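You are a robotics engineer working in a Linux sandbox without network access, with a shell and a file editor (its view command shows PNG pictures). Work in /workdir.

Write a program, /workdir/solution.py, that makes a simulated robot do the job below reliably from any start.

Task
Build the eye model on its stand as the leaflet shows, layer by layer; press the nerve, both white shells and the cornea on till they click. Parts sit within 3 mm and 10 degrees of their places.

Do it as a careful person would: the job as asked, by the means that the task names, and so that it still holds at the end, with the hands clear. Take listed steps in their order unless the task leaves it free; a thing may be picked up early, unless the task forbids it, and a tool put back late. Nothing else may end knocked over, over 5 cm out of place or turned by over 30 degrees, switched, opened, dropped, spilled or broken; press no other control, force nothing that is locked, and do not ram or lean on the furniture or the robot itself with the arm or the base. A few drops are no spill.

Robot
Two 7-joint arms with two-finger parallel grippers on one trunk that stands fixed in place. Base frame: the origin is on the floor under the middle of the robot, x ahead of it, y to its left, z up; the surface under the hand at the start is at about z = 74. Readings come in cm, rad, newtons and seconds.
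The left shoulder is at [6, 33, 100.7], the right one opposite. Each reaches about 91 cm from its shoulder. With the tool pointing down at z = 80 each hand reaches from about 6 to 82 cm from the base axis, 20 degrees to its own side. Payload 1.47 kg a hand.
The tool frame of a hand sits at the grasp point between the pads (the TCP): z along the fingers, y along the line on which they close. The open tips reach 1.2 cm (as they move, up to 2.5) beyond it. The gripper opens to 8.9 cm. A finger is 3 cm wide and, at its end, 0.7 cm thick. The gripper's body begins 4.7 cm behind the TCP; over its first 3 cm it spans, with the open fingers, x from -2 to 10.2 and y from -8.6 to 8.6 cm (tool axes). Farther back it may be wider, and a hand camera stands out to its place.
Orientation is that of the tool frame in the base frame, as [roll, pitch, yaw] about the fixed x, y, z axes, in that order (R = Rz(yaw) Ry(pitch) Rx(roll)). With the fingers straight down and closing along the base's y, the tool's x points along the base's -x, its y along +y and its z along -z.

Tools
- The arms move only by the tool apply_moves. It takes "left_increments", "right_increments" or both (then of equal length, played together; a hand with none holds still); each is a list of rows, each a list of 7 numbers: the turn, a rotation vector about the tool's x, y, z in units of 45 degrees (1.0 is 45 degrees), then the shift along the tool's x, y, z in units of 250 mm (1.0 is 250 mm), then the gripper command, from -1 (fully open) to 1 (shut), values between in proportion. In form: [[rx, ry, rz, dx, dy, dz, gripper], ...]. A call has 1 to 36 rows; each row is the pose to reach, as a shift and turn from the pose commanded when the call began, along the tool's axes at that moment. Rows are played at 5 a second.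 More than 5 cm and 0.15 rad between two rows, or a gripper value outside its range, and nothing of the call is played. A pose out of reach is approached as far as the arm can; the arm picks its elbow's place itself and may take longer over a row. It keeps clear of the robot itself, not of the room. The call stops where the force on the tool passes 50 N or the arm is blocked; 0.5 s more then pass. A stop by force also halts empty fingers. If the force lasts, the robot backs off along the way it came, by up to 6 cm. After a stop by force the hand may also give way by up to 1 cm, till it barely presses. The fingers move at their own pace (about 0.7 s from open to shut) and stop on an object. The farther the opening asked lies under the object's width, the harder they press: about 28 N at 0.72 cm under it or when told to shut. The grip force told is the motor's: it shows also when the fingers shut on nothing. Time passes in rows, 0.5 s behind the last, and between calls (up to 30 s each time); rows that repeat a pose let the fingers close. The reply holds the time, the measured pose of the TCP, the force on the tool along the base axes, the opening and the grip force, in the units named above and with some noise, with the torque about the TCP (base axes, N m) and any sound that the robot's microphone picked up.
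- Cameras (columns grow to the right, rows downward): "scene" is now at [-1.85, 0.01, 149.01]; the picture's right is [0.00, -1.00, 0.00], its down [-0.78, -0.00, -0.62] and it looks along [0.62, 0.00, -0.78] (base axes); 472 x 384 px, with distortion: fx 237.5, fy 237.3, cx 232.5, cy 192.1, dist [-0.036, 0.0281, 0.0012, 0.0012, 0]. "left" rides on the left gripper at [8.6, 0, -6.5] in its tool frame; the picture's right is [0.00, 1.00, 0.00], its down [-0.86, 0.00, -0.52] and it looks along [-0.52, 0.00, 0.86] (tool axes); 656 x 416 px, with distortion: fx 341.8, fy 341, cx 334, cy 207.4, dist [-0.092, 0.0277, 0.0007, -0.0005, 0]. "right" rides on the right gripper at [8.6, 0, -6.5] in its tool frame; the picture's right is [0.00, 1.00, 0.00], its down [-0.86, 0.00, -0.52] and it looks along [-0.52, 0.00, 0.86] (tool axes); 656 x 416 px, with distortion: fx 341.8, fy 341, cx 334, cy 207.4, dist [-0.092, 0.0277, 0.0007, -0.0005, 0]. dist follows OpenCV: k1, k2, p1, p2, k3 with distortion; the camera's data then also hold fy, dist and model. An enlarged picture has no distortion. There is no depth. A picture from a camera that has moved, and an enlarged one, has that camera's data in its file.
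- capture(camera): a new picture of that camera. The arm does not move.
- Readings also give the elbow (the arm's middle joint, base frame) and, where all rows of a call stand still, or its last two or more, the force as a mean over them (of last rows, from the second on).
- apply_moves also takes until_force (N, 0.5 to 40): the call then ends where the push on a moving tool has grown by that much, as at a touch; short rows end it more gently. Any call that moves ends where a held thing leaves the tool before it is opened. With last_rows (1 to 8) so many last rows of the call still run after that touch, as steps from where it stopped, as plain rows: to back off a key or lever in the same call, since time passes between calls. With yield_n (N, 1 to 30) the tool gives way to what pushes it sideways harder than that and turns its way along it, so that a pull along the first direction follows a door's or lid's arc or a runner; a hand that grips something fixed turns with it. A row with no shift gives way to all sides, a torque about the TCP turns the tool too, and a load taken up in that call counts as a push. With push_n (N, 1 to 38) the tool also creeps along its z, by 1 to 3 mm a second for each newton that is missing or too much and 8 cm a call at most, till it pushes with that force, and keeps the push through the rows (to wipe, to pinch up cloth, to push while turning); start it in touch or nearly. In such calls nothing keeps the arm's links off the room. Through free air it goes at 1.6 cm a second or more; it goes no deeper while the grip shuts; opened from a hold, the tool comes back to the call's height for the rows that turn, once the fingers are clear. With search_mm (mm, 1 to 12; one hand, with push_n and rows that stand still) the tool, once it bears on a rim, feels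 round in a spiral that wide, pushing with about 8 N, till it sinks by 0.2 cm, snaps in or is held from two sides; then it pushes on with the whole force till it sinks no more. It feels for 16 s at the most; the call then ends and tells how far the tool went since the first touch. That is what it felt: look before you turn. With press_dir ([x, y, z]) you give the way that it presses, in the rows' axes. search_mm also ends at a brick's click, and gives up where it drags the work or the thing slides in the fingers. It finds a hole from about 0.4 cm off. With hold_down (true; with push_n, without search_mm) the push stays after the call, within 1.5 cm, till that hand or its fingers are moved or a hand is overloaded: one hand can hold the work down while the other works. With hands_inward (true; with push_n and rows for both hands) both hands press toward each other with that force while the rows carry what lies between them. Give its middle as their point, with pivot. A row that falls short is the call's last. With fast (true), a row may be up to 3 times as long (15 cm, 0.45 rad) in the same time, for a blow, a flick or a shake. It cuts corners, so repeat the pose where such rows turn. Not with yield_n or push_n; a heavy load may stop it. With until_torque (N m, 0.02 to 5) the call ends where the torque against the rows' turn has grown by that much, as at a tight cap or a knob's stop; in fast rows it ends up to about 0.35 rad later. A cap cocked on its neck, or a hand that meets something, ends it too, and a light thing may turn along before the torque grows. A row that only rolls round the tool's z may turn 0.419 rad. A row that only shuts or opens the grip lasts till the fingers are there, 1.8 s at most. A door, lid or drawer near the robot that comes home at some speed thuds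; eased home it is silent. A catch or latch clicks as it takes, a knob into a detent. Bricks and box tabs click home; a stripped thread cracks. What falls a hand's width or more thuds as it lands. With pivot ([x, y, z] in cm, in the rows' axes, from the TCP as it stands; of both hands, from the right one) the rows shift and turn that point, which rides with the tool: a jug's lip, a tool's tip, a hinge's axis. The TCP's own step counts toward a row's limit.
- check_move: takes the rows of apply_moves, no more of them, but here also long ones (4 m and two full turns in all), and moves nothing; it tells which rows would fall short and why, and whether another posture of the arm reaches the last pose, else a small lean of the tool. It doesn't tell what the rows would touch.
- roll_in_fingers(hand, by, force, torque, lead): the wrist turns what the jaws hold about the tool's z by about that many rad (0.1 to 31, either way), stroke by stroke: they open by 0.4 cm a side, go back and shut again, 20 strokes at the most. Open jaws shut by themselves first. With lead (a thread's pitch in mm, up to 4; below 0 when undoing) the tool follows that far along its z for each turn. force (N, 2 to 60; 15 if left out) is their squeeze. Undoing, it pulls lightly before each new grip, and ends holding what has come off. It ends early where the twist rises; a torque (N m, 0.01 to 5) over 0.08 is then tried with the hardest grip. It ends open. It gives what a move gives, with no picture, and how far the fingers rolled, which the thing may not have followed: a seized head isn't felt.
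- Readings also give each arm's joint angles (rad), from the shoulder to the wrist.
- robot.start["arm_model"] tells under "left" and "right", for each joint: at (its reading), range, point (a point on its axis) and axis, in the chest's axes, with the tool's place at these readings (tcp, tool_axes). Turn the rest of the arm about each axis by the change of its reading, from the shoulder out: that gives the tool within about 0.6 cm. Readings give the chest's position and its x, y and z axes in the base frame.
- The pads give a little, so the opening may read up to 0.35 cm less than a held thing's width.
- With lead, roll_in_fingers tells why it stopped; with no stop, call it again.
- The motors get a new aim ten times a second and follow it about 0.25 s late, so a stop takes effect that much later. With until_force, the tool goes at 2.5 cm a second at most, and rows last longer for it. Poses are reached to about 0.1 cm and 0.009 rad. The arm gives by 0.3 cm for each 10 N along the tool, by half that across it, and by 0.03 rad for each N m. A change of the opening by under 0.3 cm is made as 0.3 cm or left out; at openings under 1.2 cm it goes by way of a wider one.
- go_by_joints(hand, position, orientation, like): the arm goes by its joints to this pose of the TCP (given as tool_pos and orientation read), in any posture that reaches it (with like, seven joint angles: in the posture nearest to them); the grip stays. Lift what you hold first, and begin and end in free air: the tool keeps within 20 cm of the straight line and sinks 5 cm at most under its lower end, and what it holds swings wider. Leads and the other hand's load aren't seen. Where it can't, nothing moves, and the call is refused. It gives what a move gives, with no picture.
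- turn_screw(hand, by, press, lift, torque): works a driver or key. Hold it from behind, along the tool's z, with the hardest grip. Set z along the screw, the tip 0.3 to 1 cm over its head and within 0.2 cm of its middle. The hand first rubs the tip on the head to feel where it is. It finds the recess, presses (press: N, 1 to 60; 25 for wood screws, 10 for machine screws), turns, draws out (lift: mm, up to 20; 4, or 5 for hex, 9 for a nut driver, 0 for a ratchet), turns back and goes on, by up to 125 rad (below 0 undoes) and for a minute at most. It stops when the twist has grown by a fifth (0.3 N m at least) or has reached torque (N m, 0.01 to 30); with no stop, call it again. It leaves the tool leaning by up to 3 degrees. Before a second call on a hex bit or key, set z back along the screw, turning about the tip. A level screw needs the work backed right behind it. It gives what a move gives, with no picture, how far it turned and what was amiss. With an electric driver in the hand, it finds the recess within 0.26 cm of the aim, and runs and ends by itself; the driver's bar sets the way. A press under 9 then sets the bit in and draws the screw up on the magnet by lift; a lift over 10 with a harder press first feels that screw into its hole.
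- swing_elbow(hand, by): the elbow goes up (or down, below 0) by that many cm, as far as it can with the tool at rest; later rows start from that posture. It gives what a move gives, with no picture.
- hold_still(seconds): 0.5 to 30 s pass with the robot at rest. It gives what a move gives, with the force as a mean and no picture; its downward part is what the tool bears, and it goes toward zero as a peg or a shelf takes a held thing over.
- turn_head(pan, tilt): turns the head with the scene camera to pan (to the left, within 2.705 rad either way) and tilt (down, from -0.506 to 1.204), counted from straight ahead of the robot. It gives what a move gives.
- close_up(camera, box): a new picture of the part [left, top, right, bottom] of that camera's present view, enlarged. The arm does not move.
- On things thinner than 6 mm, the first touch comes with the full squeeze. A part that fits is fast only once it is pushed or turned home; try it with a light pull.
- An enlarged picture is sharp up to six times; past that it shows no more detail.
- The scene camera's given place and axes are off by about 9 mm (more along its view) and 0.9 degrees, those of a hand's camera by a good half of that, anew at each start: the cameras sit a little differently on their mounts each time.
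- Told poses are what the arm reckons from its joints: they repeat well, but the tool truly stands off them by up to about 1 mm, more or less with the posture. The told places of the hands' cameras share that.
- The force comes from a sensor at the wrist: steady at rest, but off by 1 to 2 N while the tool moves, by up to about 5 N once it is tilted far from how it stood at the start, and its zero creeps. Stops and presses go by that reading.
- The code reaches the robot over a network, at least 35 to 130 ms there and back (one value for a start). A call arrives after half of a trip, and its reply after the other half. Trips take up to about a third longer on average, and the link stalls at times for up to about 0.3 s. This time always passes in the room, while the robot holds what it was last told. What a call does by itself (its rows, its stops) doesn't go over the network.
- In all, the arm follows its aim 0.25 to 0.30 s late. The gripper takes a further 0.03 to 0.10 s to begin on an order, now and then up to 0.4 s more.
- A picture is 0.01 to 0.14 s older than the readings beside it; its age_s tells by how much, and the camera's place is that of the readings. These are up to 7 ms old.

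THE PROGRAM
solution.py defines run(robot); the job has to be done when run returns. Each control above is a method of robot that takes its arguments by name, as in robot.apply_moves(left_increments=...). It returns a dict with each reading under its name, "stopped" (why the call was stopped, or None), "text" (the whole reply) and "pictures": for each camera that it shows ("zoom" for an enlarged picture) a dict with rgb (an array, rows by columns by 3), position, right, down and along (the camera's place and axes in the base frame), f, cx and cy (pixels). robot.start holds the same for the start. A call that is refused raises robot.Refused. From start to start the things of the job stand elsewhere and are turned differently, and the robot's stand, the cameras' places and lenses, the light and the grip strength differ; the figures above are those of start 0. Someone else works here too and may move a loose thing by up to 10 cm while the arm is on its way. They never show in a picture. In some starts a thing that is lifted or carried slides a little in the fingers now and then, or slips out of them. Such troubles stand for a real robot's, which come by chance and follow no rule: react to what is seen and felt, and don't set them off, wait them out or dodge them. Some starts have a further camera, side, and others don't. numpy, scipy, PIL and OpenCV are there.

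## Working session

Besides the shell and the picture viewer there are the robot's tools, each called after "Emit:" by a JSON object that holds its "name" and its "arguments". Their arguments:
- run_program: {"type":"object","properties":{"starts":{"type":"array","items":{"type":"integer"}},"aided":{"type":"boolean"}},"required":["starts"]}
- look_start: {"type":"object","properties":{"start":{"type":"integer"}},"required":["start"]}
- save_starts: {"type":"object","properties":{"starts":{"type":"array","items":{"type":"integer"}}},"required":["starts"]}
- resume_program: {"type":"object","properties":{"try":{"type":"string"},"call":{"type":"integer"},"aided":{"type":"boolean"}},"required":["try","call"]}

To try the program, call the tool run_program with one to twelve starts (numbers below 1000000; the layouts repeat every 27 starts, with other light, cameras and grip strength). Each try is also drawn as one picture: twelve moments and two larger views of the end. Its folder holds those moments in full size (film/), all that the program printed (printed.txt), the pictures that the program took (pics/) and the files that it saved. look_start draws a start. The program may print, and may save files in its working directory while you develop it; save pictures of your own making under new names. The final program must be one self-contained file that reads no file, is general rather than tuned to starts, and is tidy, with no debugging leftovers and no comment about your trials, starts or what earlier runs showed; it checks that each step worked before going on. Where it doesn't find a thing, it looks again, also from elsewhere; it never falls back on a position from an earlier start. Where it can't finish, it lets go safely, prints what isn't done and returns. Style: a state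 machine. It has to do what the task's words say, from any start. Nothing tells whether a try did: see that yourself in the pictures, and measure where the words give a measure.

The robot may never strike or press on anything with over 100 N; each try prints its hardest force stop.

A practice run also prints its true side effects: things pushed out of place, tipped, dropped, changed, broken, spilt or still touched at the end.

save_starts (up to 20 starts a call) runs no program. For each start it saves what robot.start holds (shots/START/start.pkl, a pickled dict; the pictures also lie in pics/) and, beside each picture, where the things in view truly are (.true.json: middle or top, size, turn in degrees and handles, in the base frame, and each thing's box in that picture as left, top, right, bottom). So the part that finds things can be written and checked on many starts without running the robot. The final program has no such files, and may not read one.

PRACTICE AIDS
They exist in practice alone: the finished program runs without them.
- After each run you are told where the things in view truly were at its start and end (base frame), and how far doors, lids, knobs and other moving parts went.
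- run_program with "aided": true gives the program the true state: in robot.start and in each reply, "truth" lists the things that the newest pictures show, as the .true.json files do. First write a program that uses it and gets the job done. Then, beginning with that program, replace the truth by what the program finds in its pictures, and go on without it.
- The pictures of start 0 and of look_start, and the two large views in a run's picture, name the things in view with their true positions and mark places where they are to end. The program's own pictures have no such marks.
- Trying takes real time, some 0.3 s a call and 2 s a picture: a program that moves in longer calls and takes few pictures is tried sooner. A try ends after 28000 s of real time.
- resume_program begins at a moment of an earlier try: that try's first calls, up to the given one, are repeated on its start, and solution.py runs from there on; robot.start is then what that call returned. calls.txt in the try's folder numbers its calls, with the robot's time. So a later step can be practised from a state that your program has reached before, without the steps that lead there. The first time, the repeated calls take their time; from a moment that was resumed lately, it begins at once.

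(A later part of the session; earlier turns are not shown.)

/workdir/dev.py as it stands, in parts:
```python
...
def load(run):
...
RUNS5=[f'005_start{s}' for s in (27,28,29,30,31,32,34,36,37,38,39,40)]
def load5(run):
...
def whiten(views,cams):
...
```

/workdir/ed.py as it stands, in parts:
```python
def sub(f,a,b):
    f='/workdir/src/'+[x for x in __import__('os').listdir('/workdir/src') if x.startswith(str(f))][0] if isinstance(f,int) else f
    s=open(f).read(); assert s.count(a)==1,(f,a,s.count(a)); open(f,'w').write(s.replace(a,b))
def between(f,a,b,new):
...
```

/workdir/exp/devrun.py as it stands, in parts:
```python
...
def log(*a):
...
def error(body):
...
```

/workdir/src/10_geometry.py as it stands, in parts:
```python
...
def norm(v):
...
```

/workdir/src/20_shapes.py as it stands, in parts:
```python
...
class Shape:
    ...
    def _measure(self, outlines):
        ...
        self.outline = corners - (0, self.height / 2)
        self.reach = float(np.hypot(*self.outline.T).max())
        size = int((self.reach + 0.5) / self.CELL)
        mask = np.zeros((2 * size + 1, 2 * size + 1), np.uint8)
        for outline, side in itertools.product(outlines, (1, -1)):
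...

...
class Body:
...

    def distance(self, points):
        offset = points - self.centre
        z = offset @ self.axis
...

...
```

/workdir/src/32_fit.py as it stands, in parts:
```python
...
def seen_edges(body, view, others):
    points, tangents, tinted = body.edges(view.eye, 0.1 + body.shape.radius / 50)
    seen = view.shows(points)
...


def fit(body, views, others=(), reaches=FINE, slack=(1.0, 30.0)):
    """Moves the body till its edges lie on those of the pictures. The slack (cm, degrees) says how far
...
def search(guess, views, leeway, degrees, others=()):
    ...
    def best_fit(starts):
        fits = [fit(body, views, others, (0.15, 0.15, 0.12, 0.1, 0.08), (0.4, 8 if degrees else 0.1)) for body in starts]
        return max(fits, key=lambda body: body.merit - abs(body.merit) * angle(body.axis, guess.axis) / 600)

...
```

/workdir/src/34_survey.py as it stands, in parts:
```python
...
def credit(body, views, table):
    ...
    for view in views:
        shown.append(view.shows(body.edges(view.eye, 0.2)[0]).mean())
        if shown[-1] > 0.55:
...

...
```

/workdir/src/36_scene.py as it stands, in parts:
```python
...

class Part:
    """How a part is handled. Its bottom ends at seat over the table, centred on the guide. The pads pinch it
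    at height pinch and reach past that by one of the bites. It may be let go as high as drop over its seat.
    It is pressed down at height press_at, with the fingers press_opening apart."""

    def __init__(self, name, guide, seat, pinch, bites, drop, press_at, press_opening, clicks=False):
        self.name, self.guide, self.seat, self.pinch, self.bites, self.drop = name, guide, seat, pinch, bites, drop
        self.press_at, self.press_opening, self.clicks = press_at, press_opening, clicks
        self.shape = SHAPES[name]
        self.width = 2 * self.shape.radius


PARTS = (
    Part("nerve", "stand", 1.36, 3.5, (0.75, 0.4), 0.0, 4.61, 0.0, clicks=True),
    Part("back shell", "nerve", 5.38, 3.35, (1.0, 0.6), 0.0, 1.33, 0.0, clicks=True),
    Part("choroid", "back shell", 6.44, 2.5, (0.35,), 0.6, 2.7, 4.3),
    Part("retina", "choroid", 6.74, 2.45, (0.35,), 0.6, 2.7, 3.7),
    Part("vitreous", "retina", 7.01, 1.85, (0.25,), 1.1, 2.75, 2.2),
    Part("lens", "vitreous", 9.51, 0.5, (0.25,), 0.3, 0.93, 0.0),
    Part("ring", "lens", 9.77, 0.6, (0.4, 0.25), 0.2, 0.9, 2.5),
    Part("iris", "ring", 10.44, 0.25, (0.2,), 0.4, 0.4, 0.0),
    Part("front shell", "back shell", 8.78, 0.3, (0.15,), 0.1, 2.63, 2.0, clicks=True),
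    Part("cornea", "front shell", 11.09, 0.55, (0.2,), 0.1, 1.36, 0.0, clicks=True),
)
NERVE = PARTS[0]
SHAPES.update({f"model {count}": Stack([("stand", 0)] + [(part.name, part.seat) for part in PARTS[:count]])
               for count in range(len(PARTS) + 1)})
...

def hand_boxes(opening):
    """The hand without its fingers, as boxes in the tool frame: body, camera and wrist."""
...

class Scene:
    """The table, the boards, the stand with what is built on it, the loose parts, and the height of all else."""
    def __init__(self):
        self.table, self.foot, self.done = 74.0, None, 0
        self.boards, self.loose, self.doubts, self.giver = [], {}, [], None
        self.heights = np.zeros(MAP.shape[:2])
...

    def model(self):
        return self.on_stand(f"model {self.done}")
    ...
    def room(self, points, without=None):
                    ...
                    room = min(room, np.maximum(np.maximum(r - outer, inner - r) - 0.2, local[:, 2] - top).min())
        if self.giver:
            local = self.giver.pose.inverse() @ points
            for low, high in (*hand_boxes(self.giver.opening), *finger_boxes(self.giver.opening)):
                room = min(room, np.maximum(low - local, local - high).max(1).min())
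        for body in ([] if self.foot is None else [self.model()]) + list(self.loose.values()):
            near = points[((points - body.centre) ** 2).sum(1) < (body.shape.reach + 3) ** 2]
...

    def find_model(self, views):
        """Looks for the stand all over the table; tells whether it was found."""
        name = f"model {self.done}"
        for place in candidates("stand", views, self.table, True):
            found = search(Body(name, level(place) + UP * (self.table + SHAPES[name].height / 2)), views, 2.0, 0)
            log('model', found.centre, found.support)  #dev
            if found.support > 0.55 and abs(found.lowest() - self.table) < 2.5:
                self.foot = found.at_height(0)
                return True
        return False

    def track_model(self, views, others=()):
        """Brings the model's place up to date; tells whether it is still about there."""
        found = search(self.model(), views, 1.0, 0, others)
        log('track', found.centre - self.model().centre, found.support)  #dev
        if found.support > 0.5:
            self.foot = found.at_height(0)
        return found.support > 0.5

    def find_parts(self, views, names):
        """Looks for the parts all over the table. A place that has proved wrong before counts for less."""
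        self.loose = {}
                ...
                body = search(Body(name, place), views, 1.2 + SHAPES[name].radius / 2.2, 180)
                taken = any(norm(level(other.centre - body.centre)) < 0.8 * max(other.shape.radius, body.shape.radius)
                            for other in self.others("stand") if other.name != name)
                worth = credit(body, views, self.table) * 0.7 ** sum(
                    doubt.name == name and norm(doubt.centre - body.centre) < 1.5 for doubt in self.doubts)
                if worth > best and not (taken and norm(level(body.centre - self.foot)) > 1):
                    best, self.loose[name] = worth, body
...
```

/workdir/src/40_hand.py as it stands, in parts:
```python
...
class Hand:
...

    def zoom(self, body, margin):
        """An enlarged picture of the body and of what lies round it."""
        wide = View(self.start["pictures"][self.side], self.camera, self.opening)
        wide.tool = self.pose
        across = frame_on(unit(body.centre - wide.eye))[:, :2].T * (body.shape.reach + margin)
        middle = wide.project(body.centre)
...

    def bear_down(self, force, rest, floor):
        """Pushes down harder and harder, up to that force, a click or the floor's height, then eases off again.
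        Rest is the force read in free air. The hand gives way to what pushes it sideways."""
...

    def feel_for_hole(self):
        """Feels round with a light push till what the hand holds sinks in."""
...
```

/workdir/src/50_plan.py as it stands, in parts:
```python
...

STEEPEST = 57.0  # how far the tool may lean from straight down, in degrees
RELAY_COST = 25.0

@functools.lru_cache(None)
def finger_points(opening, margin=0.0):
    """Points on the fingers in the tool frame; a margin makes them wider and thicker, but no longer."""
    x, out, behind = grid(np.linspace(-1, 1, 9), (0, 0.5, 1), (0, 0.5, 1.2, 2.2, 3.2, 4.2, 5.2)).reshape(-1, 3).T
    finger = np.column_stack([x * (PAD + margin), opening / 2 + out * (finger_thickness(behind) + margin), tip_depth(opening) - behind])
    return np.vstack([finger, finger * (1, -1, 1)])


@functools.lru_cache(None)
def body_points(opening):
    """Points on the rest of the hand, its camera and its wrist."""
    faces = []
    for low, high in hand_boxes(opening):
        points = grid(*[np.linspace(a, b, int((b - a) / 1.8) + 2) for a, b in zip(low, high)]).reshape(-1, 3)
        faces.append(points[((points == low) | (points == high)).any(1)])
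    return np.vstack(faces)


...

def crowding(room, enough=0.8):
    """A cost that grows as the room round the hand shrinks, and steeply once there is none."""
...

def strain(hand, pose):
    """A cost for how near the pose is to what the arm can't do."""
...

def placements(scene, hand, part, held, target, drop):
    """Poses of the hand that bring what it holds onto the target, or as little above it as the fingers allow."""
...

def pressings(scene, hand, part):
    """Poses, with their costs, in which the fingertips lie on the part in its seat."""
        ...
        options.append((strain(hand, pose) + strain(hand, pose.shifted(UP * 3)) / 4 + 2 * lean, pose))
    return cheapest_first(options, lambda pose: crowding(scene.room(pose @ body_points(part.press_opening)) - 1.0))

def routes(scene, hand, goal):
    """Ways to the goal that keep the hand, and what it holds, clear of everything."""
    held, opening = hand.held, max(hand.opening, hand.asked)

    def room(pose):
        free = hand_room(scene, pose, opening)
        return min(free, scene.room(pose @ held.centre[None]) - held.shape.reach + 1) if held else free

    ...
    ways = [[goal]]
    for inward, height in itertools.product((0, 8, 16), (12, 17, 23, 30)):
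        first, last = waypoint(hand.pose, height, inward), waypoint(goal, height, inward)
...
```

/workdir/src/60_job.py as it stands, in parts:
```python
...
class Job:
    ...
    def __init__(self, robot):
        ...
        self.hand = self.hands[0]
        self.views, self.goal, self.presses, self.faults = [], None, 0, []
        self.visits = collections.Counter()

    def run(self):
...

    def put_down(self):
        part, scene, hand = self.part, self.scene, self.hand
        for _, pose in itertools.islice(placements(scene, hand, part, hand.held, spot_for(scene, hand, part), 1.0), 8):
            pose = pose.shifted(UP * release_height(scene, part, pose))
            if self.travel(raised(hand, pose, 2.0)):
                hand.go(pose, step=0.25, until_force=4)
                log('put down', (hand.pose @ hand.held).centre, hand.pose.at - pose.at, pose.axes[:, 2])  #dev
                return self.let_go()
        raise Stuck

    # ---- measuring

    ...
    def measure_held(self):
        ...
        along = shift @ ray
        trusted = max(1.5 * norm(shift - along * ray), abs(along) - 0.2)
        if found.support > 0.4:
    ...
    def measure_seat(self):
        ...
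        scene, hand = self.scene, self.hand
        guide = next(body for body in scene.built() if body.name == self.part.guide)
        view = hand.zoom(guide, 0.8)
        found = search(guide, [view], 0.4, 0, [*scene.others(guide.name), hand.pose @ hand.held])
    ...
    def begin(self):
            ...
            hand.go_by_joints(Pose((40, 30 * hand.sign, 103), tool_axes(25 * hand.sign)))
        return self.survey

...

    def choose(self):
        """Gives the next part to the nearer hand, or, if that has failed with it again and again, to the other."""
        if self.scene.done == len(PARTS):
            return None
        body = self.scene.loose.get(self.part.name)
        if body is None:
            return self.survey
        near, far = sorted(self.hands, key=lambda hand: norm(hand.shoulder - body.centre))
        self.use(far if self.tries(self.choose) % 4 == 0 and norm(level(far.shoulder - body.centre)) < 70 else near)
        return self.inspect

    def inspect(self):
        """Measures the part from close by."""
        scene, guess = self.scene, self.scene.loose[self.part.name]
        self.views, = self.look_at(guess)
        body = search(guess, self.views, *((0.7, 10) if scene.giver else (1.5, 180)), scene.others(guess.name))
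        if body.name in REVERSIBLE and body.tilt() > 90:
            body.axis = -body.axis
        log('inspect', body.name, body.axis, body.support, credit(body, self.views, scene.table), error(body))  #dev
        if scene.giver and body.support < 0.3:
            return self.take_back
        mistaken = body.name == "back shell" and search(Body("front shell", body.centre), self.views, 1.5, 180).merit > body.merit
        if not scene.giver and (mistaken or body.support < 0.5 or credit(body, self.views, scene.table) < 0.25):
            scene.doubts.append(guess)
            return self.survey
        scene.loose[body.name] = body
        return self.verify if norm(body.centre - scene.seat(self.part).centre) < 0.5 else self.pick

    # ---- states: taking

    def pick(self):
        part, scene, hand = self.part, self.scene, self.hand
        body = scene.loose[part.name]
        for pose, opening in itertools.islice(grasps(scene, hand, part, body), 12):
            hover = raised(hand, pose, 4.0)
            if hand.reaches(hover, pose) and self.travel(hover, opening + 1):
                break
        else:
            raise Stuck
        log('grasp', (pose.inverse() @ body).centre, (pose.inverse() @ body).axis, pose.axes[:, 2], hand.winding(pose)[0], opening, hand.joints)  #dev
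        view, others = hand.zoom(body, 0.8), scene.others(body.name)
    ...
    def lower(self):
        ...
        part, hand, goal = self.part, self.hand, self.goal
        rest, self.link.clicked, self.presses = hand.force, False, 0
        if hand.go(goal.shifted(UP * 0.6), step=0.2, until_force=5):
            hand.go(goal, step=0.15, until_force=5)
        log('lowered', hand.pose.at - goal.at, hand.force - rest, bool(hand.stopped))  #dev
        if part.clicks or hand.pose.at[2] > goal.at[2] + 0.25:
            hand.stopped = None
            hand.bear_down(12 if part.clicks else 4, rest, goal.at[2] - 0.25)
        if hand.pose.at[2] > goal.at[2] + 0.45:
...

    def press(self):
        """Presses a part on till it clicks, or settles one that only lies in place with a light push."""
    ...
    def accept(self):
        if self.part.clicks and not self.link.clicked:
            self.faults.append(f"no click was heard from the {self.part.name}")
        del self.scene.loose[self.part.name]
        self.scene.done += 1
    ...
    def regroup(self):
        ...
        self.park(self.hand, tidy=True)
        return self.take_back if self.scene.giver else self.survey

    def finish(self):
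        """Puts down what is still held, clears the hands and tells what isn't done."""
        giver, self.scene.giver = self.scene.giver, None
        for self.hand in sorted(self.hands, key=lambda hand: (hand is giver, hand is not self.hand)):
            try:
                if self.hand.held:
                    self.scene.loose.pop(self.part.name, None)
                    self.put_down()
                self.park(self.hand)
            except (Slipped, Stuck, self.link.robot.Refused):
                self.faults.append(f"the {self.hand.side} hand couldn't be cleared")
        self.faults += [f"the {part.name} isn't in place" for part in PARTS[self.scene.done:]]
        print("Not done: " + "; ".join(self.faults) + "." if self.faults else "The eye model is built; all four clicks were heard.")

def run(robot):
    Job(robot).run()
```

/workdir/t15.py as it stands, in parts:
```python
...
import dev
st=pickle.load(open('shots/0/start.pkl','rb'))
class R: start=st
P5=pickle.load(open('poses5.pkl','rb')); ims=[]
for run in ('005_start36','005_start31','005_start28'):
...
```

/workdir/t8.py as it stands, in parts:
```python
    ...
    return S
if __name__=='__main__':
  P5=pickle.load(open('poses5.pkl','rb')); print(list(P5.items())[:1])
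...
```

View /tmp/a.png

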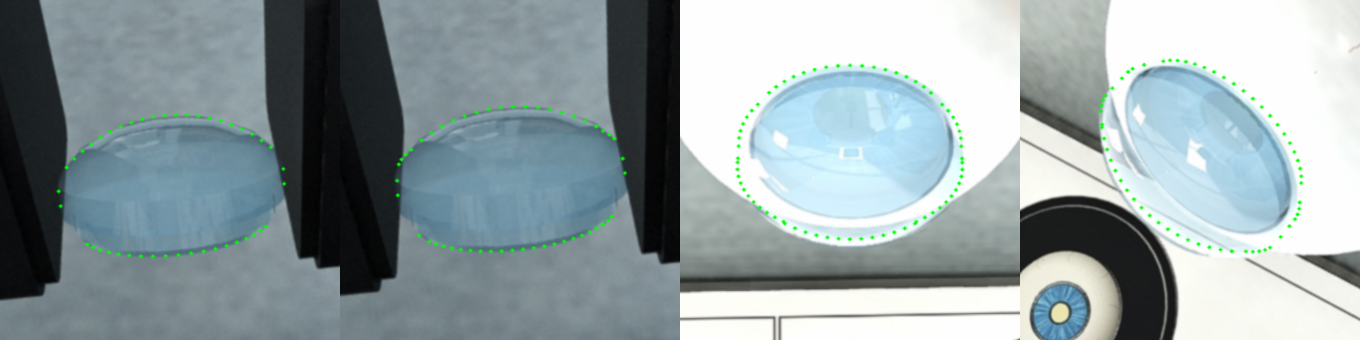

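```bash
cd /workdir && cp -r src src_ctx5a && cat > /tmp/e1.py <<'E'
from ed import *
# ---- shapes / fit
sub(20,'''        self.reach = float(np.hypot(*self.outline.T).max())
''','''        self.reach = float(np.hypot(*self.outline.T).max())
        self.spacing = 0.1 + self.radius / 50
''')
sub(20,'''    def distance(self, points):
        offset''','''    def surface(self):
        """Some points all over the body."""
        r, z = self.shape.outline.T
        spins = np.exp(2j * np.pi * np.arange(12) / 12)[:, None] * r
        return self.centre + np.dstack([spins.real, spins.imag, z + 0 * spins.real]).reshape(-1, 3) @ frame_on(self.axis).T

    def distance(self, points):
        offset''')
sub(32,"body.edges(view.eye, 0.1 + body.shape.radius / 50)","body.edges(view.eye, body.shape.spacing)")
sub(32,'''def fit(body, views''','''def share_seen(body, view, others=()):
    """How much of the body's edges the picture shows past the fingers and the other bodies."""
    return len(seen_edges(body, view, others)[0]) / len(body.edges(view.eye, body.shape.spacing)[0])


def fit(body, views''')
sub(32,"angle(body.axis, guess.axis) / 600)","angle(body.axis, guess.axis) / (4 * degrees + 9))")
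sub(34,"shown.append(view.shows(body.edges(view.eye, 0.2)[0]).mean())","shown.append(share_seen(body, view))")
# ---- scene
between(36,"class Part:","NERVE = PARTS[0]",'''class Part:
    """How a part is handled. Its bottom ends at seat over the table, centred on the guide. The pads pinch it
    at height pinch and reach past that by one of the bites. It may be let go as high as drop over its seat.
    It is pressed down at height press_at, with the fingers press_opening apart. Let go on the table,
    it rights itself from tilts of up to safe_tilt."""

    def __init__(self, name, guide, seat, pinch, bites, drop, press_at, press_opening, safe_tilt, clicks=False):
        self.name, self.guide, self.seat, self.pinch, self.bites, self.drop = name, guide, seat, pinch, bites, drop
        self.press_at, self.press_opening, self.safe_tilt, self.clicks = press_at, press_opening, safe_tilt, clicks
        self.shape = SHAPES[name]
        self.width = 2 * self.shape.radius


PARTS = (
    Part("nerve", "stand", 1.36, 3.2, (0.75, 0.55, 0.4), 0.0, 4.61, 0.0, 0, clicks=True),
    Part("back shell", "nerve", 5.38, 3.35, (1.0, 0.6), 0.0, 1.33, 0.0, 102, clicks=True),
    Part("choroid", "back shell", 6.44, 2.5, (0.35,), 0.6, 2.7, 4.3, 106),
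    Part("retina", "choroid", 6.74, 2.45, (0.35,), 0.6, 2.7, 3.7, 106),
    Part("vitreous", "retina", 7.01, 1.85, (0.25,), 1.1, 2.75, 2.2, 112),
    Part("lens", "vitreous", 9.51, 0.5, (0.25,), 0.3, 0.93, 0.0, 72),
    Part("ring", "lens", 9.8, 0.6, (0.4, 0.25), 0.2, 0.9, 2.5, 72),
    Part("iris", "ring", 10.5, 0.25, (0.2,), 0.4, 0.4, 0.0, 72),
    Part("front shell", "back shell", 8.78, 0.3, (0.15,), 0.1, 2.63, 2.0, 62, clicks=True),
    Part("cornea", "front shell", 11.09, 0.55, (0.2,), 0.1, 1.36, 0.0, 72, clicks=True),
)
''')
between(36,"def hand_boxes","class Scene:","")
sub(36,"self.boards, self.loose, self.doubts, self.giver = [], {}, [], None","self.boards, self.loose, self.doubts = [], {}, []")
between(36,"        if self.giver:\n","        for body in ([] if self.foot","")
between(36,"    def find_model(","    def find_parts",'''    def find_model(self, views):
        """Looks for the stand all over the table; tells whether it was found."""
        name, best = f"model {self.done}", 0.45
        for place in candidates("stand", views, self.table, True):
            found = search(Body(name, level(place) + UP * (self.table + SHAPES[name].height / 2)), views, 2.0, 0)
            log('model', found.centre, found.support)  #dev
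            if found.support > best and abs(found.lowest() - self.table) < 2.5:
                best, self.foot = found.support, found.at_height(0)
            if best > 0.6:
                break
        return best > 0.45

    def track_model(self, views, others=()):
        """Brings the model's place up to date; tells whether it is still about there."""
        found = search(self.model(), views, 1.0, 0, others)
        log('track', found.centre - self.model().centre, found.support)  #dev
        if found.support > 0.4:
            self.foot = found.at_height(0)
        return found.support > 0.4

''')
sub(36,'''"""Looks for the parts all over the table. A place that has proved wrong before counts for less."""''',
'''"""Looks for the parts all over the table. A far place counts for less, as does one that has proved wrong."""''')
between(36,"                taken = any(","                if worth > best",'''                away = norm(level(body.centre - self.foot))
                taken = away > 1 and any(norm(level(other.centre - body.centre)) < 0.8 * max(other.shape.radius, body.shape.radius)
                                         for other in self.others("stand"))
                doubts = sum(doubt.name == name and norm(doubt.centre - body.centre) < 1.5 for doubt in self.doubts)
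                worth = credit(body, views, self.table) * 0.7 ** doubts * min(1.2 - away / 150, 1)
''')
sub(36,"if worth > best and not (taken and norm(level(body.centre - self.foot)) > 1):","if worth > best and not taken:")
sub(36,'''for other in self.others("stand"))''','''for other in self.others("stand") if other.name != name)''')
# ---- hand
sub(40,'''    def zoom(self, body, margin):
        """An enlarged picture of the body and of what lies round it."""
        wide = View(self.start["pictures"][self.side], self.camera, self.opening)
        wide.tool = self.pose
''','''    def outlook(self, pose):
        """The camera's field of view in that pose."""
        view = View(self.start["pictures"][self.side], self.camera, self.opening)
        view.tool = pose
        return view

    def zoom(self, body, margin):
        """An enlarged picture of the body and of what lies round it."""
        wide = self.outlook(self.pose)
''')
# ---- plan
sub(50,'STEEPEST = 57.0  # how far the tool may lean from straight down, in degrees','STEEPEST = 57.0  # degrees that the tool may lean from straight down to take or to fit a part')
between(50,"@functools.lru_cache(None)\ndef body_points","def crowding",'''@functools.lru_cache(None)
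def body_points(opening):
    """Points on the rest of the hand, which is taken as three boxes: its body, its camera and its wrist."""
    span, faces = max(opening / 2 + 4.2, 6.0), []
    for low, high in (((-2, -span, -11), (2, span, -4.7)), ((2, -3, -10), (10.2, 3, -4.7)), ((-4.4, -4.4, -30), (4.4, 4.4, -11))):
        points = grid(*[np.linspace(a, b, int((b - a) / 1.8) + 2) for a, b in zip(low, high)]).reshape(-1, 3)
        faces.append(points[((points == low) | (points == high)).any(1)])
    return np.vstack(faces)


def hand_room(scene, pose, opening):
    """The room round the hand; its body counts as a centimetre thicker than it is."""
    opening = round(opening, 1)
    return min(scene.room(pose @ finger_points(opening)), scene.room(pose @ body_points(opening)) - 1.0)


''')
sub(50,'''def strain(hand''','''def body_crowding(scene, pose, opening):
    return crowding(scene.room(pose @ body_points(round(opening, 1))) - 0.5, 1.3)


def strain(hand''')
between(50,"def placements(","def pressings(",'''def placements(scene, hand, part, held):
    """Poses of the hand, with their costs, that bring what it holds into its seat."""
    tilted, options = swing(FINGERS_DOWN @ held.axis, UP) @ FINGERS_DOWN, []
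    for yaw in range(0, 360, 10) if angle(held.axis, -UP) < STEEPEST else ():
        axes = turn(UP, yaw) @ tilted
        pose = Pose(scene.seat(part).centre - axes @ held.centre, axes)
        options.append((strain(hand, pose) + strain(hand, pose.shifted(UP * 3)) / 4, pose))

    def extra_cost(pose):
        height = release_height(scene, part, pose)
        return 8 * height + 150 * max(height - part.drop - 0.1, 0) + body_crowding(scene, pose, part.width)

    return cheapest_first(options, extra_cost)


def release_height(scene, part, pose):
    """How far over the pose the fingers can open without touching anything."""
    fingers = np.vstack([finger_points(round(part.width + gap, 1)) for gap in (-0.2, 0.5)])
    height = 0.0
    while height < 3:
        missing = 0.05 - scene.room(pose @ fingers + UP * height, part.name)
        if missing <= 0.005:
            break
        height += max(missing, 0.03)
    return height


def viewpoint(scene, hand, part, goal):
    """A pose little over the goal from which the camera sees the model past the held part."""
    def shown(pose):
        view, held = hand.outlook(pose), [pose @ hand.held]
        return min(share_seen(scene.guide(part), view, held), share_seen(scene.model(), view, held), 0.55)

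    back = -unit(level(goal.axes[:, 0]))
    poses = [raised(hand, goal.shifted(back * aside), up) for up, aside in ((3.5, 0), (6, 0), (8, 0), (4, 5), (4, 8))]
    return max(poses, key=shown)


def free_places(scene, hand, part):
    """A few places on the bare table, with their costs, where the part can be put down."""
    free = scene.bare.copy()
    for body in scene.others(part.name):
        free &= distances(body.centre) > body.shape.reach
    costs = (5 * np.maximum(part.shape.reach + 4 - inside(free), 0) + 0.3 * np.abs(distances(hand.shoulder) - 50)
             + 0.15 * distances(hand.pose.at))
    places = []
    for _ in range(4):
        place = vec(*MAP[np.unravel_index(costs.argmin(), costs.shape)], scene.table)
        places.append((costs.min(), place))
        costs[distances(place) < 9] = np.inf
    return places


def unrest(part, tilt):
    """The cost of leaving a part on the table at this tilt. The nerve can only lie."""
    if part is NERVE:
        return 0.5 * abs(tilt - 90)
    return 0.2 * tilt if tilt < part.safe_tilt else 50 + 0.1 * (180 - tilt)


@functools.lru_cache(None)
def hand_depth(lean, width):
    """How high over the table the TCP has to stay at this lean."""
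    heights = tool_axes(0, lean)[2]
    return max(0.1 - (finger_points(round(width + 0.3, 1)) @ heights).min(), 0.8 - (body_points(width) @ heights).min())


def lettings(part, held):
    """For each lean of the tool over the table: the cost of letting the part go there, and the TCP's height."""
    for lean in range(-80, 55, 5):
        body = Pose(axes=tool_axes(0, lean)) @ held
        height = max(hand_depth(lean, part.width), -body.lowest())
        yield unrest(part, body.tilt()) + 5 * (height + body.lowest()), lean, height


def put_downs(scene, hand, part):
    """Poses, with their costs, in which to let the held part go on the table so that it can be taken better."""
    options, best = [], sorted(lettings(part, hand.held))[:10]
    for (far, place), (cost, lean, height), yaw in itertools.product(free_places(scene, hand, part), best, range(0, 360, 15)):
        axes = tool_axes(yaw, lean)
        pose = Pose(place + UP * height - level(axes @ hand.held.centre), axes)
        options.append((far + cost + strain(hand, pose), pose))

    def extra_cost(pose):
        cost = crowding(scene.room(pose @ finger_points(round(part.width + 0.6, 1))) + 0.1, 0) + body_crowding(scene, pose, part.width) / 4
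        if part is NERVE:
            body = pose @ hand.held
            next_grasp = Pose(body.at_height(part.pinch) + UP * 2.5, tool_axes(heading(body.axis), -50))
            cost += 3 * min(strain(hand, next_grasp) + body_crowding(scene, next_grasp, part.width), 20)
        return cost

    return cheapest_first(options, extra_cost, 200.0)


def holds(part):
    """Ways to hold a part: the tool's lean from its axis, the height pinched, the bite, and a cost."""
    for lean in range(-180, 180, 5):
        if abs(lean) < STEEPEST:
            for bite in part.bites:
                yield lean, part.pinch, bite, (0.15 * abs(lean) if part is not NERVE else 0) + 10 * (part.bites[0] - bite)
        else:
            for bite in (0.55, 0.4, 0.2):
                yield lean, part.shape.waist, bite, 12 * (0.55 - bite)


def grasps(scene, hand, part, body):
    """Ways to take the part, as a cost, the hand's pose and its opening, best first. Where the part can't go
    straight onto the model, the cost includes putting it down and taking it anew."""
    options, onward, width = [], {}, round(part.width, 1)
    spins = frame_on(body.axis, UP if 3 < body.tilt() < 177 else X)
    for spin, (lean, pinch, bite, cost) in itertools.product(range(0, 360, 15), holds(part)):
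        axes = spins @ tool_axes(spin, lean)
        if angle(axes[:, 2], -UP) > STEEPEST or abs(axes[2, 1]) > 0.5:
            continue
        for x in {0.0, round(-np.clip(2 * axes[2, 0], -1.1, 1.1), 1)}:
            pose = Pose(body.at_height(pinch) - axes @ vec(x, 0, tip_depth(part.width) - bite), axes)
            relayed = RELAY_COST * (abs(lean) > STEEPEST)
            options.append((cost + relayed + strain(hand, pose) + abs(x) + 8 * abs(axes[2, 1]), pose))

    def widest(pose):
        """The cost of the best opening to come down with, and that opening."""
        costs = []
        for gap in (1.4, 0.7):
            thin, thick = (scene.room(pose @ finger_points(round(width + gap, 1), margin), part.name) for margin in (0, 0.4))
            costs.append((crowding(thin, 0) + 15 * max(min(thin, 0.1) - thick, 0) + 4 * (1.4 - gap), width + gap))
        return min(costs)

    def extra_cost(pose):
        cost = crowding(scene.room(pose @ finger_points(width), part.name), 0) + body_crowding(scene, pose, width + 1.4)
        if cost > 100:
            return np.inf
        held = pose.inverse() @ body
        key = (*np.round(held.centre, 2), *np.round(held.axis, 2))
        if key not in onward:
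            direct = next(placements(scene, hand, part, held), (np.inf,))[0]
            relayed = RELAY_COST * (angle(held.axis, -UP) < STEEPEST)
            onward[key] = direct if direct < relayed else relayed + min(lettings(part, held))[0]
        return cost + widest(pose)[0] + onward[key]

    for cost, pose in cheapest_first(options, extra_cost, 170.0):
        yield cost, pose, widest(pose)[1]


''')
sub(50,"crowding(scene.room(pose @ body_points(part.press_opening)) - 1.0))","body_crowding(scene, pose, part.press_opening))")
sub(50,'''    held, opening = hand.held, max(hand.opening, hand.asked)
''','''    opening, load = max(hand.opening, hand.asked), hand.held and hand.held.surface()
''')
sub(50,"return min(free, scene.room(pose @ held.centre[None]) - held.shape.reach + 1) if held else free","return min(free, scene.room(pose @ load) + 0.5) if hand.held else free")
sub(50,"(12, 17, 23, 30)","(8, 12, 17, 23, 30)")
sub(36,'''    def model(self):''','''    def guide(self, part):
        return next(body for body in self.built() if body.name == part.guide)

    def model(self):''')
E
PYTHONPATH=. python /tmp/e1.py && echo ok
```

```text
ok
```

```bash
cd /workdir && cat > /tmp/e2.py <<'E'
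from ed import *
sub(60,'''        self.visits = collections.Counter()
''','''        self.visits, self.turns = collections.Counter(), collections.Counter()
''')
between(60,"    def put_down(self):","    # ---- measuring",'''    def put_down(self):
        hand = self.hand
        for cost, pose in itertools.islice(put_downs(self.scene, hand, self.part), 12):
            if hand.reaches(pose) and self.travel(raised(hand, pose, 2.0)):
                hand.go(pose, step=0.25, until_force=4)
                log('put down', cost, (hand.pose @ hand.held).centre, (hand.pose @ hand.held).axis, 'drop', (hand.pose @ hand.held).lowest() - self.scene.table, hand.pose.at - pose.at, pose.axes[:, 2], hand.joints)  #dev
                return self.let_go()
        raise Stuck

''')
sub(60,"abs(along) - 0.2)","abs(along) - 0.45)")
sub(60,"        guide = next(body for body in scene.built() if body.name == self.part.guide)\n","        guide = scene.guide(self.part)\n")
between(60,"    def choose(self):","    def press(self):",'''    def choose(self):
        """Gives the next part to the nearer hand, unless the other has it much easier or this one keeps failing."""
        scene = self.scene
        if scene.done == len(PARTS):
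            return None
        body = scene.loose.get(self.part.name)
        if body is None:
            return self.survey

        def effort(hand):
            return next(grasps(scene, hand, self.part, body), (170.0,))[0] + 10 * max(self.turns[scene.done, hand] - 1, 0)

        hand, far = sorted(self.hands, key=lambda hand: norm(hand.shoulder - body.centre))
        margin = 3 + 0.6 * (norm(far.shoulder - body.centre) - norm(hand.shoulder - body.centre))
        gain = effort(hand) - margin
        self.use(far if gain > 0 and effort(far) < gain else hand)
        self.turns[scene.done, self.hand] += 1
        return self.inspect

    def inspect(self):
        """Measures the part from close by."""
        scene, guess = self.scene, self.scene.loose[self.part.name]
        self.views, = self.look_at(guess)
        body = search(guess, self.views, 1.5, 180, scene.others(guess.name))
        if body.name in REVERSIBLE and body.tilt() > 90:
            body.axis = -body.axis
        log('inspect', body.name, body.axis, body.support, credit(body, self.views, scene.table), error(body))  #dev
        mistaken = body.name == "back shell" and search(Body("front shell", body.centre), self.views, 1.5, 180).merit > body.merit
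        if mistaken or body.support < 0.5 or credit(body, self.views, scene.table) < 0.25:
            scene.doubts.append(guess)
            return self.survey
        scene.loose[body.name] = body
        return self.verify if norm(body.centre - scene.seat(self.part).centre) < 0.5 else self.pick

    # ---- states: taking

    def pick(self):
        """Takes the part, after a last look that it still lies there. From the model it is drawn with a light pull."""
        part, scene, hand = self.part, self.scene, self.hand
        body = scene.loose[part.name]
        for cost, pose, opening in itertools.islice(grasps(scene, hand, part, body), 12):
            hover = raised(hand, pose, 3.5)
            if hand.reaches(hover, pose) and self.travel(hover, opening + 1):
                break
        else:
            raise Stuck
        log('grasp', cost, (pose.inverse() @ body).centre, (pose.inverse() @ body).axis, pose.axes[:, 2], hand.winding(pose)[0], opening, hand.joints)  #dev
        view, others = hand.zoom(body, 0.8), scene.others(body.name)
        still = fit(body, [view], others, slack=(0.15, 3))
        log('still', still.centre - body.centre, still.support)  #dev
        if still.support < 0.6 * body.support or norm(np.cross(still.centre - body.centre, unit(body.centre - view.eye))) > 0.3:
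            return self.inspect
        now = fit(body, [*self.views, view], others, slack=(0.3, 5))
        pose, hand.asked = pose.shifted(now.centre - body.centre), opening
        hand.go(raised(hand, pose, 1.5))
        rest = hand.force
        hand.go(pose, step=0.3, until_force=6)
        hand.set_fingers(part.width - 1.0)
        log('shut', hand.pose.at - pose.at, hand.opening, hand._read('finger_force'), hand.force - rest)  #dev
        if abs(hand.opening - part.width + 0.1) > 0.5:
            hand.set_fingers(opening)
            hand.withdraw(hover)
            return self.inspect
        hand.held = hand.pose.inverse() @ now
        del scene.loose[part.name]
        if norm(level(body.centre - scene.foot)) < 1.5 and hand.meets_a_hold(rest):
            self.link.clicked = part.clicks
            self.let_go()
            return self.verify
        hand.go(raised(hand, pose, 2.5), step=1.5)
        return self.carry

    def carry(self):
        """Brings the part over the model, if it is held well enough for that."""
        part, scene, hand = self.part, self.scene, self.hand
        self.measure_held()
        for cost, self.goal in itertools.islice(placements(scene, hand, part, hand.held), 8):
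            affordable = cost < RELAY_COST + 5 * self.tries(self.carry)
            if affordable and hand.reaches(self.goal) and self.travel(viewpoint(scene, hand, part, self.goal)):
                log('place', cost, release_height(scene, part, self.goal), self.goal.axes[:, 2], hand.winding(self.goal)[0], hand.pose.at - self.goal.at, hand.joints)  #dev
                return self.align
        return self.relay

    def relay(self):
        """Puts the part on the table, turned so that it can be taken better."""
        self.put_down()
        return self.choose

    # ---- states: placing

    def align(self):
        """Centres the part over its seat, measuring both the model and the part in the fingers."""
        part, scene, hand = self.part, self.scene, self.hand
        self.measure_held()
        if not scene.track_model([hand.zoom(scene.model(), 0.5)], [hand.pose @ hand.held]):
            return self.survey
        seat = self.measure_seat()
        self.aim(seat)
        if norm(level(hand.pose.at - self.goal.at)) > 1:
            hand.go(raised(hand, self.goal, 3.5))
            self.measure_held()
            self.aim(seat)
        hand.go(self.goal.shifted(UP * (1.7 + release_height(scene, part, self.goal))), step=1.0, until_force=8)
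        self.measure_held()
        self.aim(seat)
        height = release_height(scene, part, self.goal)
        self.goal = self.goal.shifted(UP * height)
        if height > part.drop + 0.3 * self.tries(self.align) or not hand.go(self.goal.shifted(UP * 1.3), step=1.0):
            log('replan', height)  #dev
            hand.go(raised(hand, hand.pose, 3.0))
            return self.carry
        return self.lower

    def lower(self):
        """Lowers the part into its seat. One that clicks is steered home by its chamfers, or feels for its hole."""
        part, hand = self.part, self.hand
        rest, self.link.clicked, self.presses = hand.force, False, 0
        aimed = (self.goal @ hand.held).centre[2]

        def too_high():
            return (hand.pose @ hand.held).centre[2] - aimed

        if hand.go(self.goal.shifted(UP * 0.6), step=0.2, until_force=5):
            hand.go(self.goal, step=0.15, until_force=5)
        log('lowered', hand.pose.at - self.goal.at, hand.force - rest, bool(hand.stopped))  #dev
        if too_high() > 0.3:
            self.measure_held()
        if part.clicks or too_high() > 0.25:
            hand.bear_down(12 if part.clicks else 4, rest, too_high() + 0.25)
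        if too_high() > 0.45:
            hand.feel_for_hole()
            log('felt', hand.pose.at - self.goal.at, hand.force - rest)  #dev
            hand.bear_down(0, rest, 0)
        if too_high() > 0.45 and self.tries(self.lower) < 3:
            hand.withdraw(raised(hand, self.goal, 3.5))
            return self.carry
        log('seated', hand.pose.at - self.goal.at, too_high(), self.link.clicked)  #dev
        state = self.press if part.clicks and not self.link.clicked and too_high() < 0.45 else self.verify
        self.let_go()
        return state

    def verify(self):
        """Looks at how the part sits. It is then passed, pressed or taken off again."""
        part, scene = self.part, self.scene
        self.views, model_views = self.look_at(scene.seat(part), scene.model())
        if not scene.track_model(model_views, [scene.seat(part)]):
            return self.survey
        seat, others = scene.seat(part), scene.others(part.name)
        body = search(seat, self.views, 0.8, 30, others)
        if body.support < 0.55:
            body = max(body, search(seat, self.views, 2.0, 180, others), key=lambda found: found.support - 0.15 * (found is not body))
        log('verify', body.name, body.centre - seat.centre, body.tilt(), body.support, error(body))  #dev
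        offset, scene.loose[part.name] = norm(body.centre - seat.centre), body
        if self.link.clicked and part.clicks and offset < 0.8:
            return self.accept
        if body.support < 0.35:
            return self.survey
        misfit = max(offset / 0.3, body.tilt() / 10)
        if not part.clicks and misfit < (1.1 if self.presses else 0.8):
            return self.accept
        return self.press if misfit < 3 and self.presses < 2 else self.pick

''')
sub(60,"        hand.stopped = None\n        hand.bear_down(FIRMEST if part.clicks and hand.pose.at[2] < pose.at[2] + 0.7 else 6, rest, pose.at[2] - 0.6)",
"        too_high = hand.pose.at[2] - pose.at[2]\n        hand.bear_down(FIRMEST if part.clicks and too_high < 0.6 else 6, rest, too_high + 0.6)")
sub(60,'''        if self.part.clicks and not self.link.clicked:
            self.faults.append(f"no click was heard from the {self.part.name}")
''','')
sub(60,"        return self.take_back if self.scene.giver else self.survey","        return self.survey")
sub(60,'''        giver, self.scene.giver = self.scene.giver, None
        for self.hand in sorted(self.hands, key=lambda hand: (hand is giver, hand is not self.hand)):
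''','''        faults = [f"the {part.name} isn't in place" for part in PARTS[self.scene.done:]]
        for self.hand in (self.hand, self.other_hand):
''')
sub(60,"                    self.scene.loose.pop(self.part.name, None)\n","")
sub(60,"self.faults.append(f\"the {self.hand.side}","faults.append(f\"the {self.hand.side}")
between(60,"        self.faults += [","\n\ndef run(robot)",'''        print("Not done: " + "; ".join(faults) + "." if faults else "The eye model is built.")
''')
sub(60,"self.views, self.goal, self.presses, self.faults = [], None, 0, []","self.views, self.goal, self.presses = [], None, 0")
sub(40,'''    def bear_down(self, force, rest, floor):
        """Pushes down harder and harder, up to that force, a click or the floor's height, then eases off again.''',
'''    def bear_down(self, force, rest, depth):
        """Pushes down harder and harder, up to that force, a click or that depth, then eases off again.''')
sub(40,'''self.link.clicked
        for aim in (force, 1.0):''','''self.link.clicked
        floor, self.stopped = self.pose.at[2] - depth, None
        for aim in (force, 1.0):''')
sub(40,'''    def feel_for_hole(self):''','''    def meets_a_hold(self, rest):
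        """Lifts what is held a little; tells whether it pulls back, and then lowers the hand again."""
        start = self.pose
        for _ in range(8):
            self._play([self.pose.shifted(UP * 0.1)] * 2)
            log(' pull', self.force - rest, self.pose.at - start.at)  #dev
            if (rest - self.force)[2] > 3.5:
                self.bear_down(0.9, rest, 0.3)
                return True
        return False

    def feel_for_hole(self):''')
E
PYTHONPATH=. python /tmp/e2.py && cat > t14.py <<'E'
from dev import *
import dev
st=pickle.load(open('shots/0/start.pkl','rb'))
class R: start=st
P5=pickle.load(open('poses5.pkl','rb'))
def scene5(run):
    import os
    f=f'/tmp/scene_{run}.pkl'
    if not os.path.exists(f):
        views,cams,T=load5(run); W=whiten(views,cams)
        S=Scene(); S.find_model(W); S.boards=find_boards(W,74); S.loose={p.name:Body(p.name,*P5[run,p.name][:2]) for p in PARTS}; S.chart(W)
        pickle.dump((S.foot,[(p.at,p.axes,x) for p,x in S.boards],S.heights,S.bare),open(f,'wb'))
    S=Scene(); S.foot,B,S.heights,S.bare=pickle.load(open(f,'rb')); S.boards=[(Pose(a,x),k) for a,x,k in B]
    S.loose={p.name:Body(p.name,*P5[run,p.name][:2]) for p in PARTS}
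    return S
class FH(Hand):
    at=Pose((42,0,100),tool_axes(0))
    pose=property(lambda s:s.at)
    opening=property(lambda s:s.op)
def settle(p,b):
    ax=unit(level(b.axis)) if p is NERVE else UP if b.tilt()<p.safe_tilt else -UP
    n=Body(p.name,level(b.centre),ax); return Body(p.name,n.centre+UP*(74-n.lowest()),ax)
def story(S,p,H,always=False):
    o=[]
    for k in range(4):
        b=S.loose[p.name]; h,far=sorted(H,key=lambda h:norm(h.shoulder-b.centre)); g=next(grasps(S,h,p,b),None)
        gain=(g[0] if g else 170)-3-.6*(norm(far.shoulder-b.centre)-norm(h.shoulder-b.centre))
        if gain>0:
            g2=next(grasps(S,far,p,b),None)
            if g2 and g2[0]<gain: g,h=g2,far
        if not g: o.append('NONE'); break
        h.at=g[1]; h.op=p.width; h.held=held=g[1].inverse()@b; del S.loose[p.name]; pl=next(placements(S,h,p,held),None)
        lean=lambda q:'%+.0f@%.0f'%(-angle(q.axes[:,2],-UP)*np.sign(q.axes[2,0]),heading(q.axes[:,2]))
        o.append('%s t%.0f c%.0f %s'%(h.side[0],b.tilt(),g[0],lean(g[1])))
        if pl and pl[0]<30:
            o.append('place c%.0f %s'%(pl[0],lean(pl[1])))
            if not always and k==0 and g[0]<12 and p is not NERVE: o=[]
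            break
        pd=next(put_downs(S,h,p),None)
        if not pd: o.append('NOPUT'); break
        n=pd[1]@held; o.append('put c%.0f %s t%.0f d%.1f (%.0f %.0f);'%(pd[0],lean(pd[1]),n.tilt(),n.lowest()-74,*n.centre[:2])); S.loose[p.name]=settle(p,n)
    S.loose.pop(p.name,None)
    for h in H: h.held=None
    return o and [p.name[:4]+':']+o
if __name__=='__main__':
  for run in RUNS5[int(sys.argv[1])::2]:
    S=scene5(run); t1=time.time(); H=[FH(Link(R),s) for s in HANDS]; o=[]
    for p in PARTS: o+=story(S,p,H); S.done+=1
    print(run[9:],*o,'%.0fs'%(time.time()-t1),flush=True)
E
export OMP_NUM_THREADS=1 OPENBLAS_NUM_THREADS=1; (python t14.py 0 > /tmp/o0 2>&1 & python t14.py 1 > /tmp/o1 2>&1; wait); cat /tmp/o0 /tmp/o1
```

```text
27 nerv: l t90 c27 +0@145 put c23 -0@0 t90 d0.0 (63 2); l t90 c20 -45@-120 place c9 +45@30 13s
29 nerv: l t90 c28 +0@174 put c18 -0@0 t90 d0.0 (61 14); l t90 c21 -45@-120 place c11 +45@50 reti: r t38 c30 -22@1 put c9 -60@120 t0 d0.0 (55 -24); r t0 c3 -0@0 place c3 -0@0 19s
31 nerv: l t88 c21 -53@-116 place c4 +35@20 13s
34 nerv: l t90 c27 +0@30 put c15 -0@0 t90 d0.0 (50 8); l t90 c16 -55@-150 place c4 +35@20 back: l t45 c19 +10@8 place c7 +55@40 17s
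37 nerv: l t90 c28 +0@17 put c28 -0@0 t90 d0.0 (45 -0); l t90 c18 -55@-165 place c5 +35@40 back: l t55 c17 -18@151 place c5 +40@40 12s
39 nerv: l t90 c26 +0@20 put c23 -0@0 t90 d0.0 (61 16); l t90 c19 -50@-105 place c5 +40@50 fron: r t0 c17 +0@44 place c0 -0@0 17s
28 nerv: l t90 c28 +0@109 put c18 -0@0 t90 d0.0 (47 5); l t90 c16 -55@-150 place c4 +35@30 fron: r t0 c32 +0@-97 place c0 -0@0 12s
30 nerv: l t90 c22 -50@-144 place c5 +40@30 10s
32 nerv: l t90 c29 -0@-20 put c22 -0@0 t90 d0.0 (60 9); l t90 c20 -45@-120 place c9 +45@40 19s
36 nerv: l t90 c15 +35@87 place c6 -55@-120 reti: r t32 c27 +31@-58 place c13 +55@-40 28s
38 nerv: l t89 c46 -34@-63 put c22 -35@-150 t90 d0.0 (45 8); l t90 c16 -55@-150 place c5 +35@40 14s
40 nerv: l t114 c29 -24@-84 put c16 -0@0 t90 d0.0 (51 24); l t90 c16 -55@-135 place c4 +35@30 13s
```

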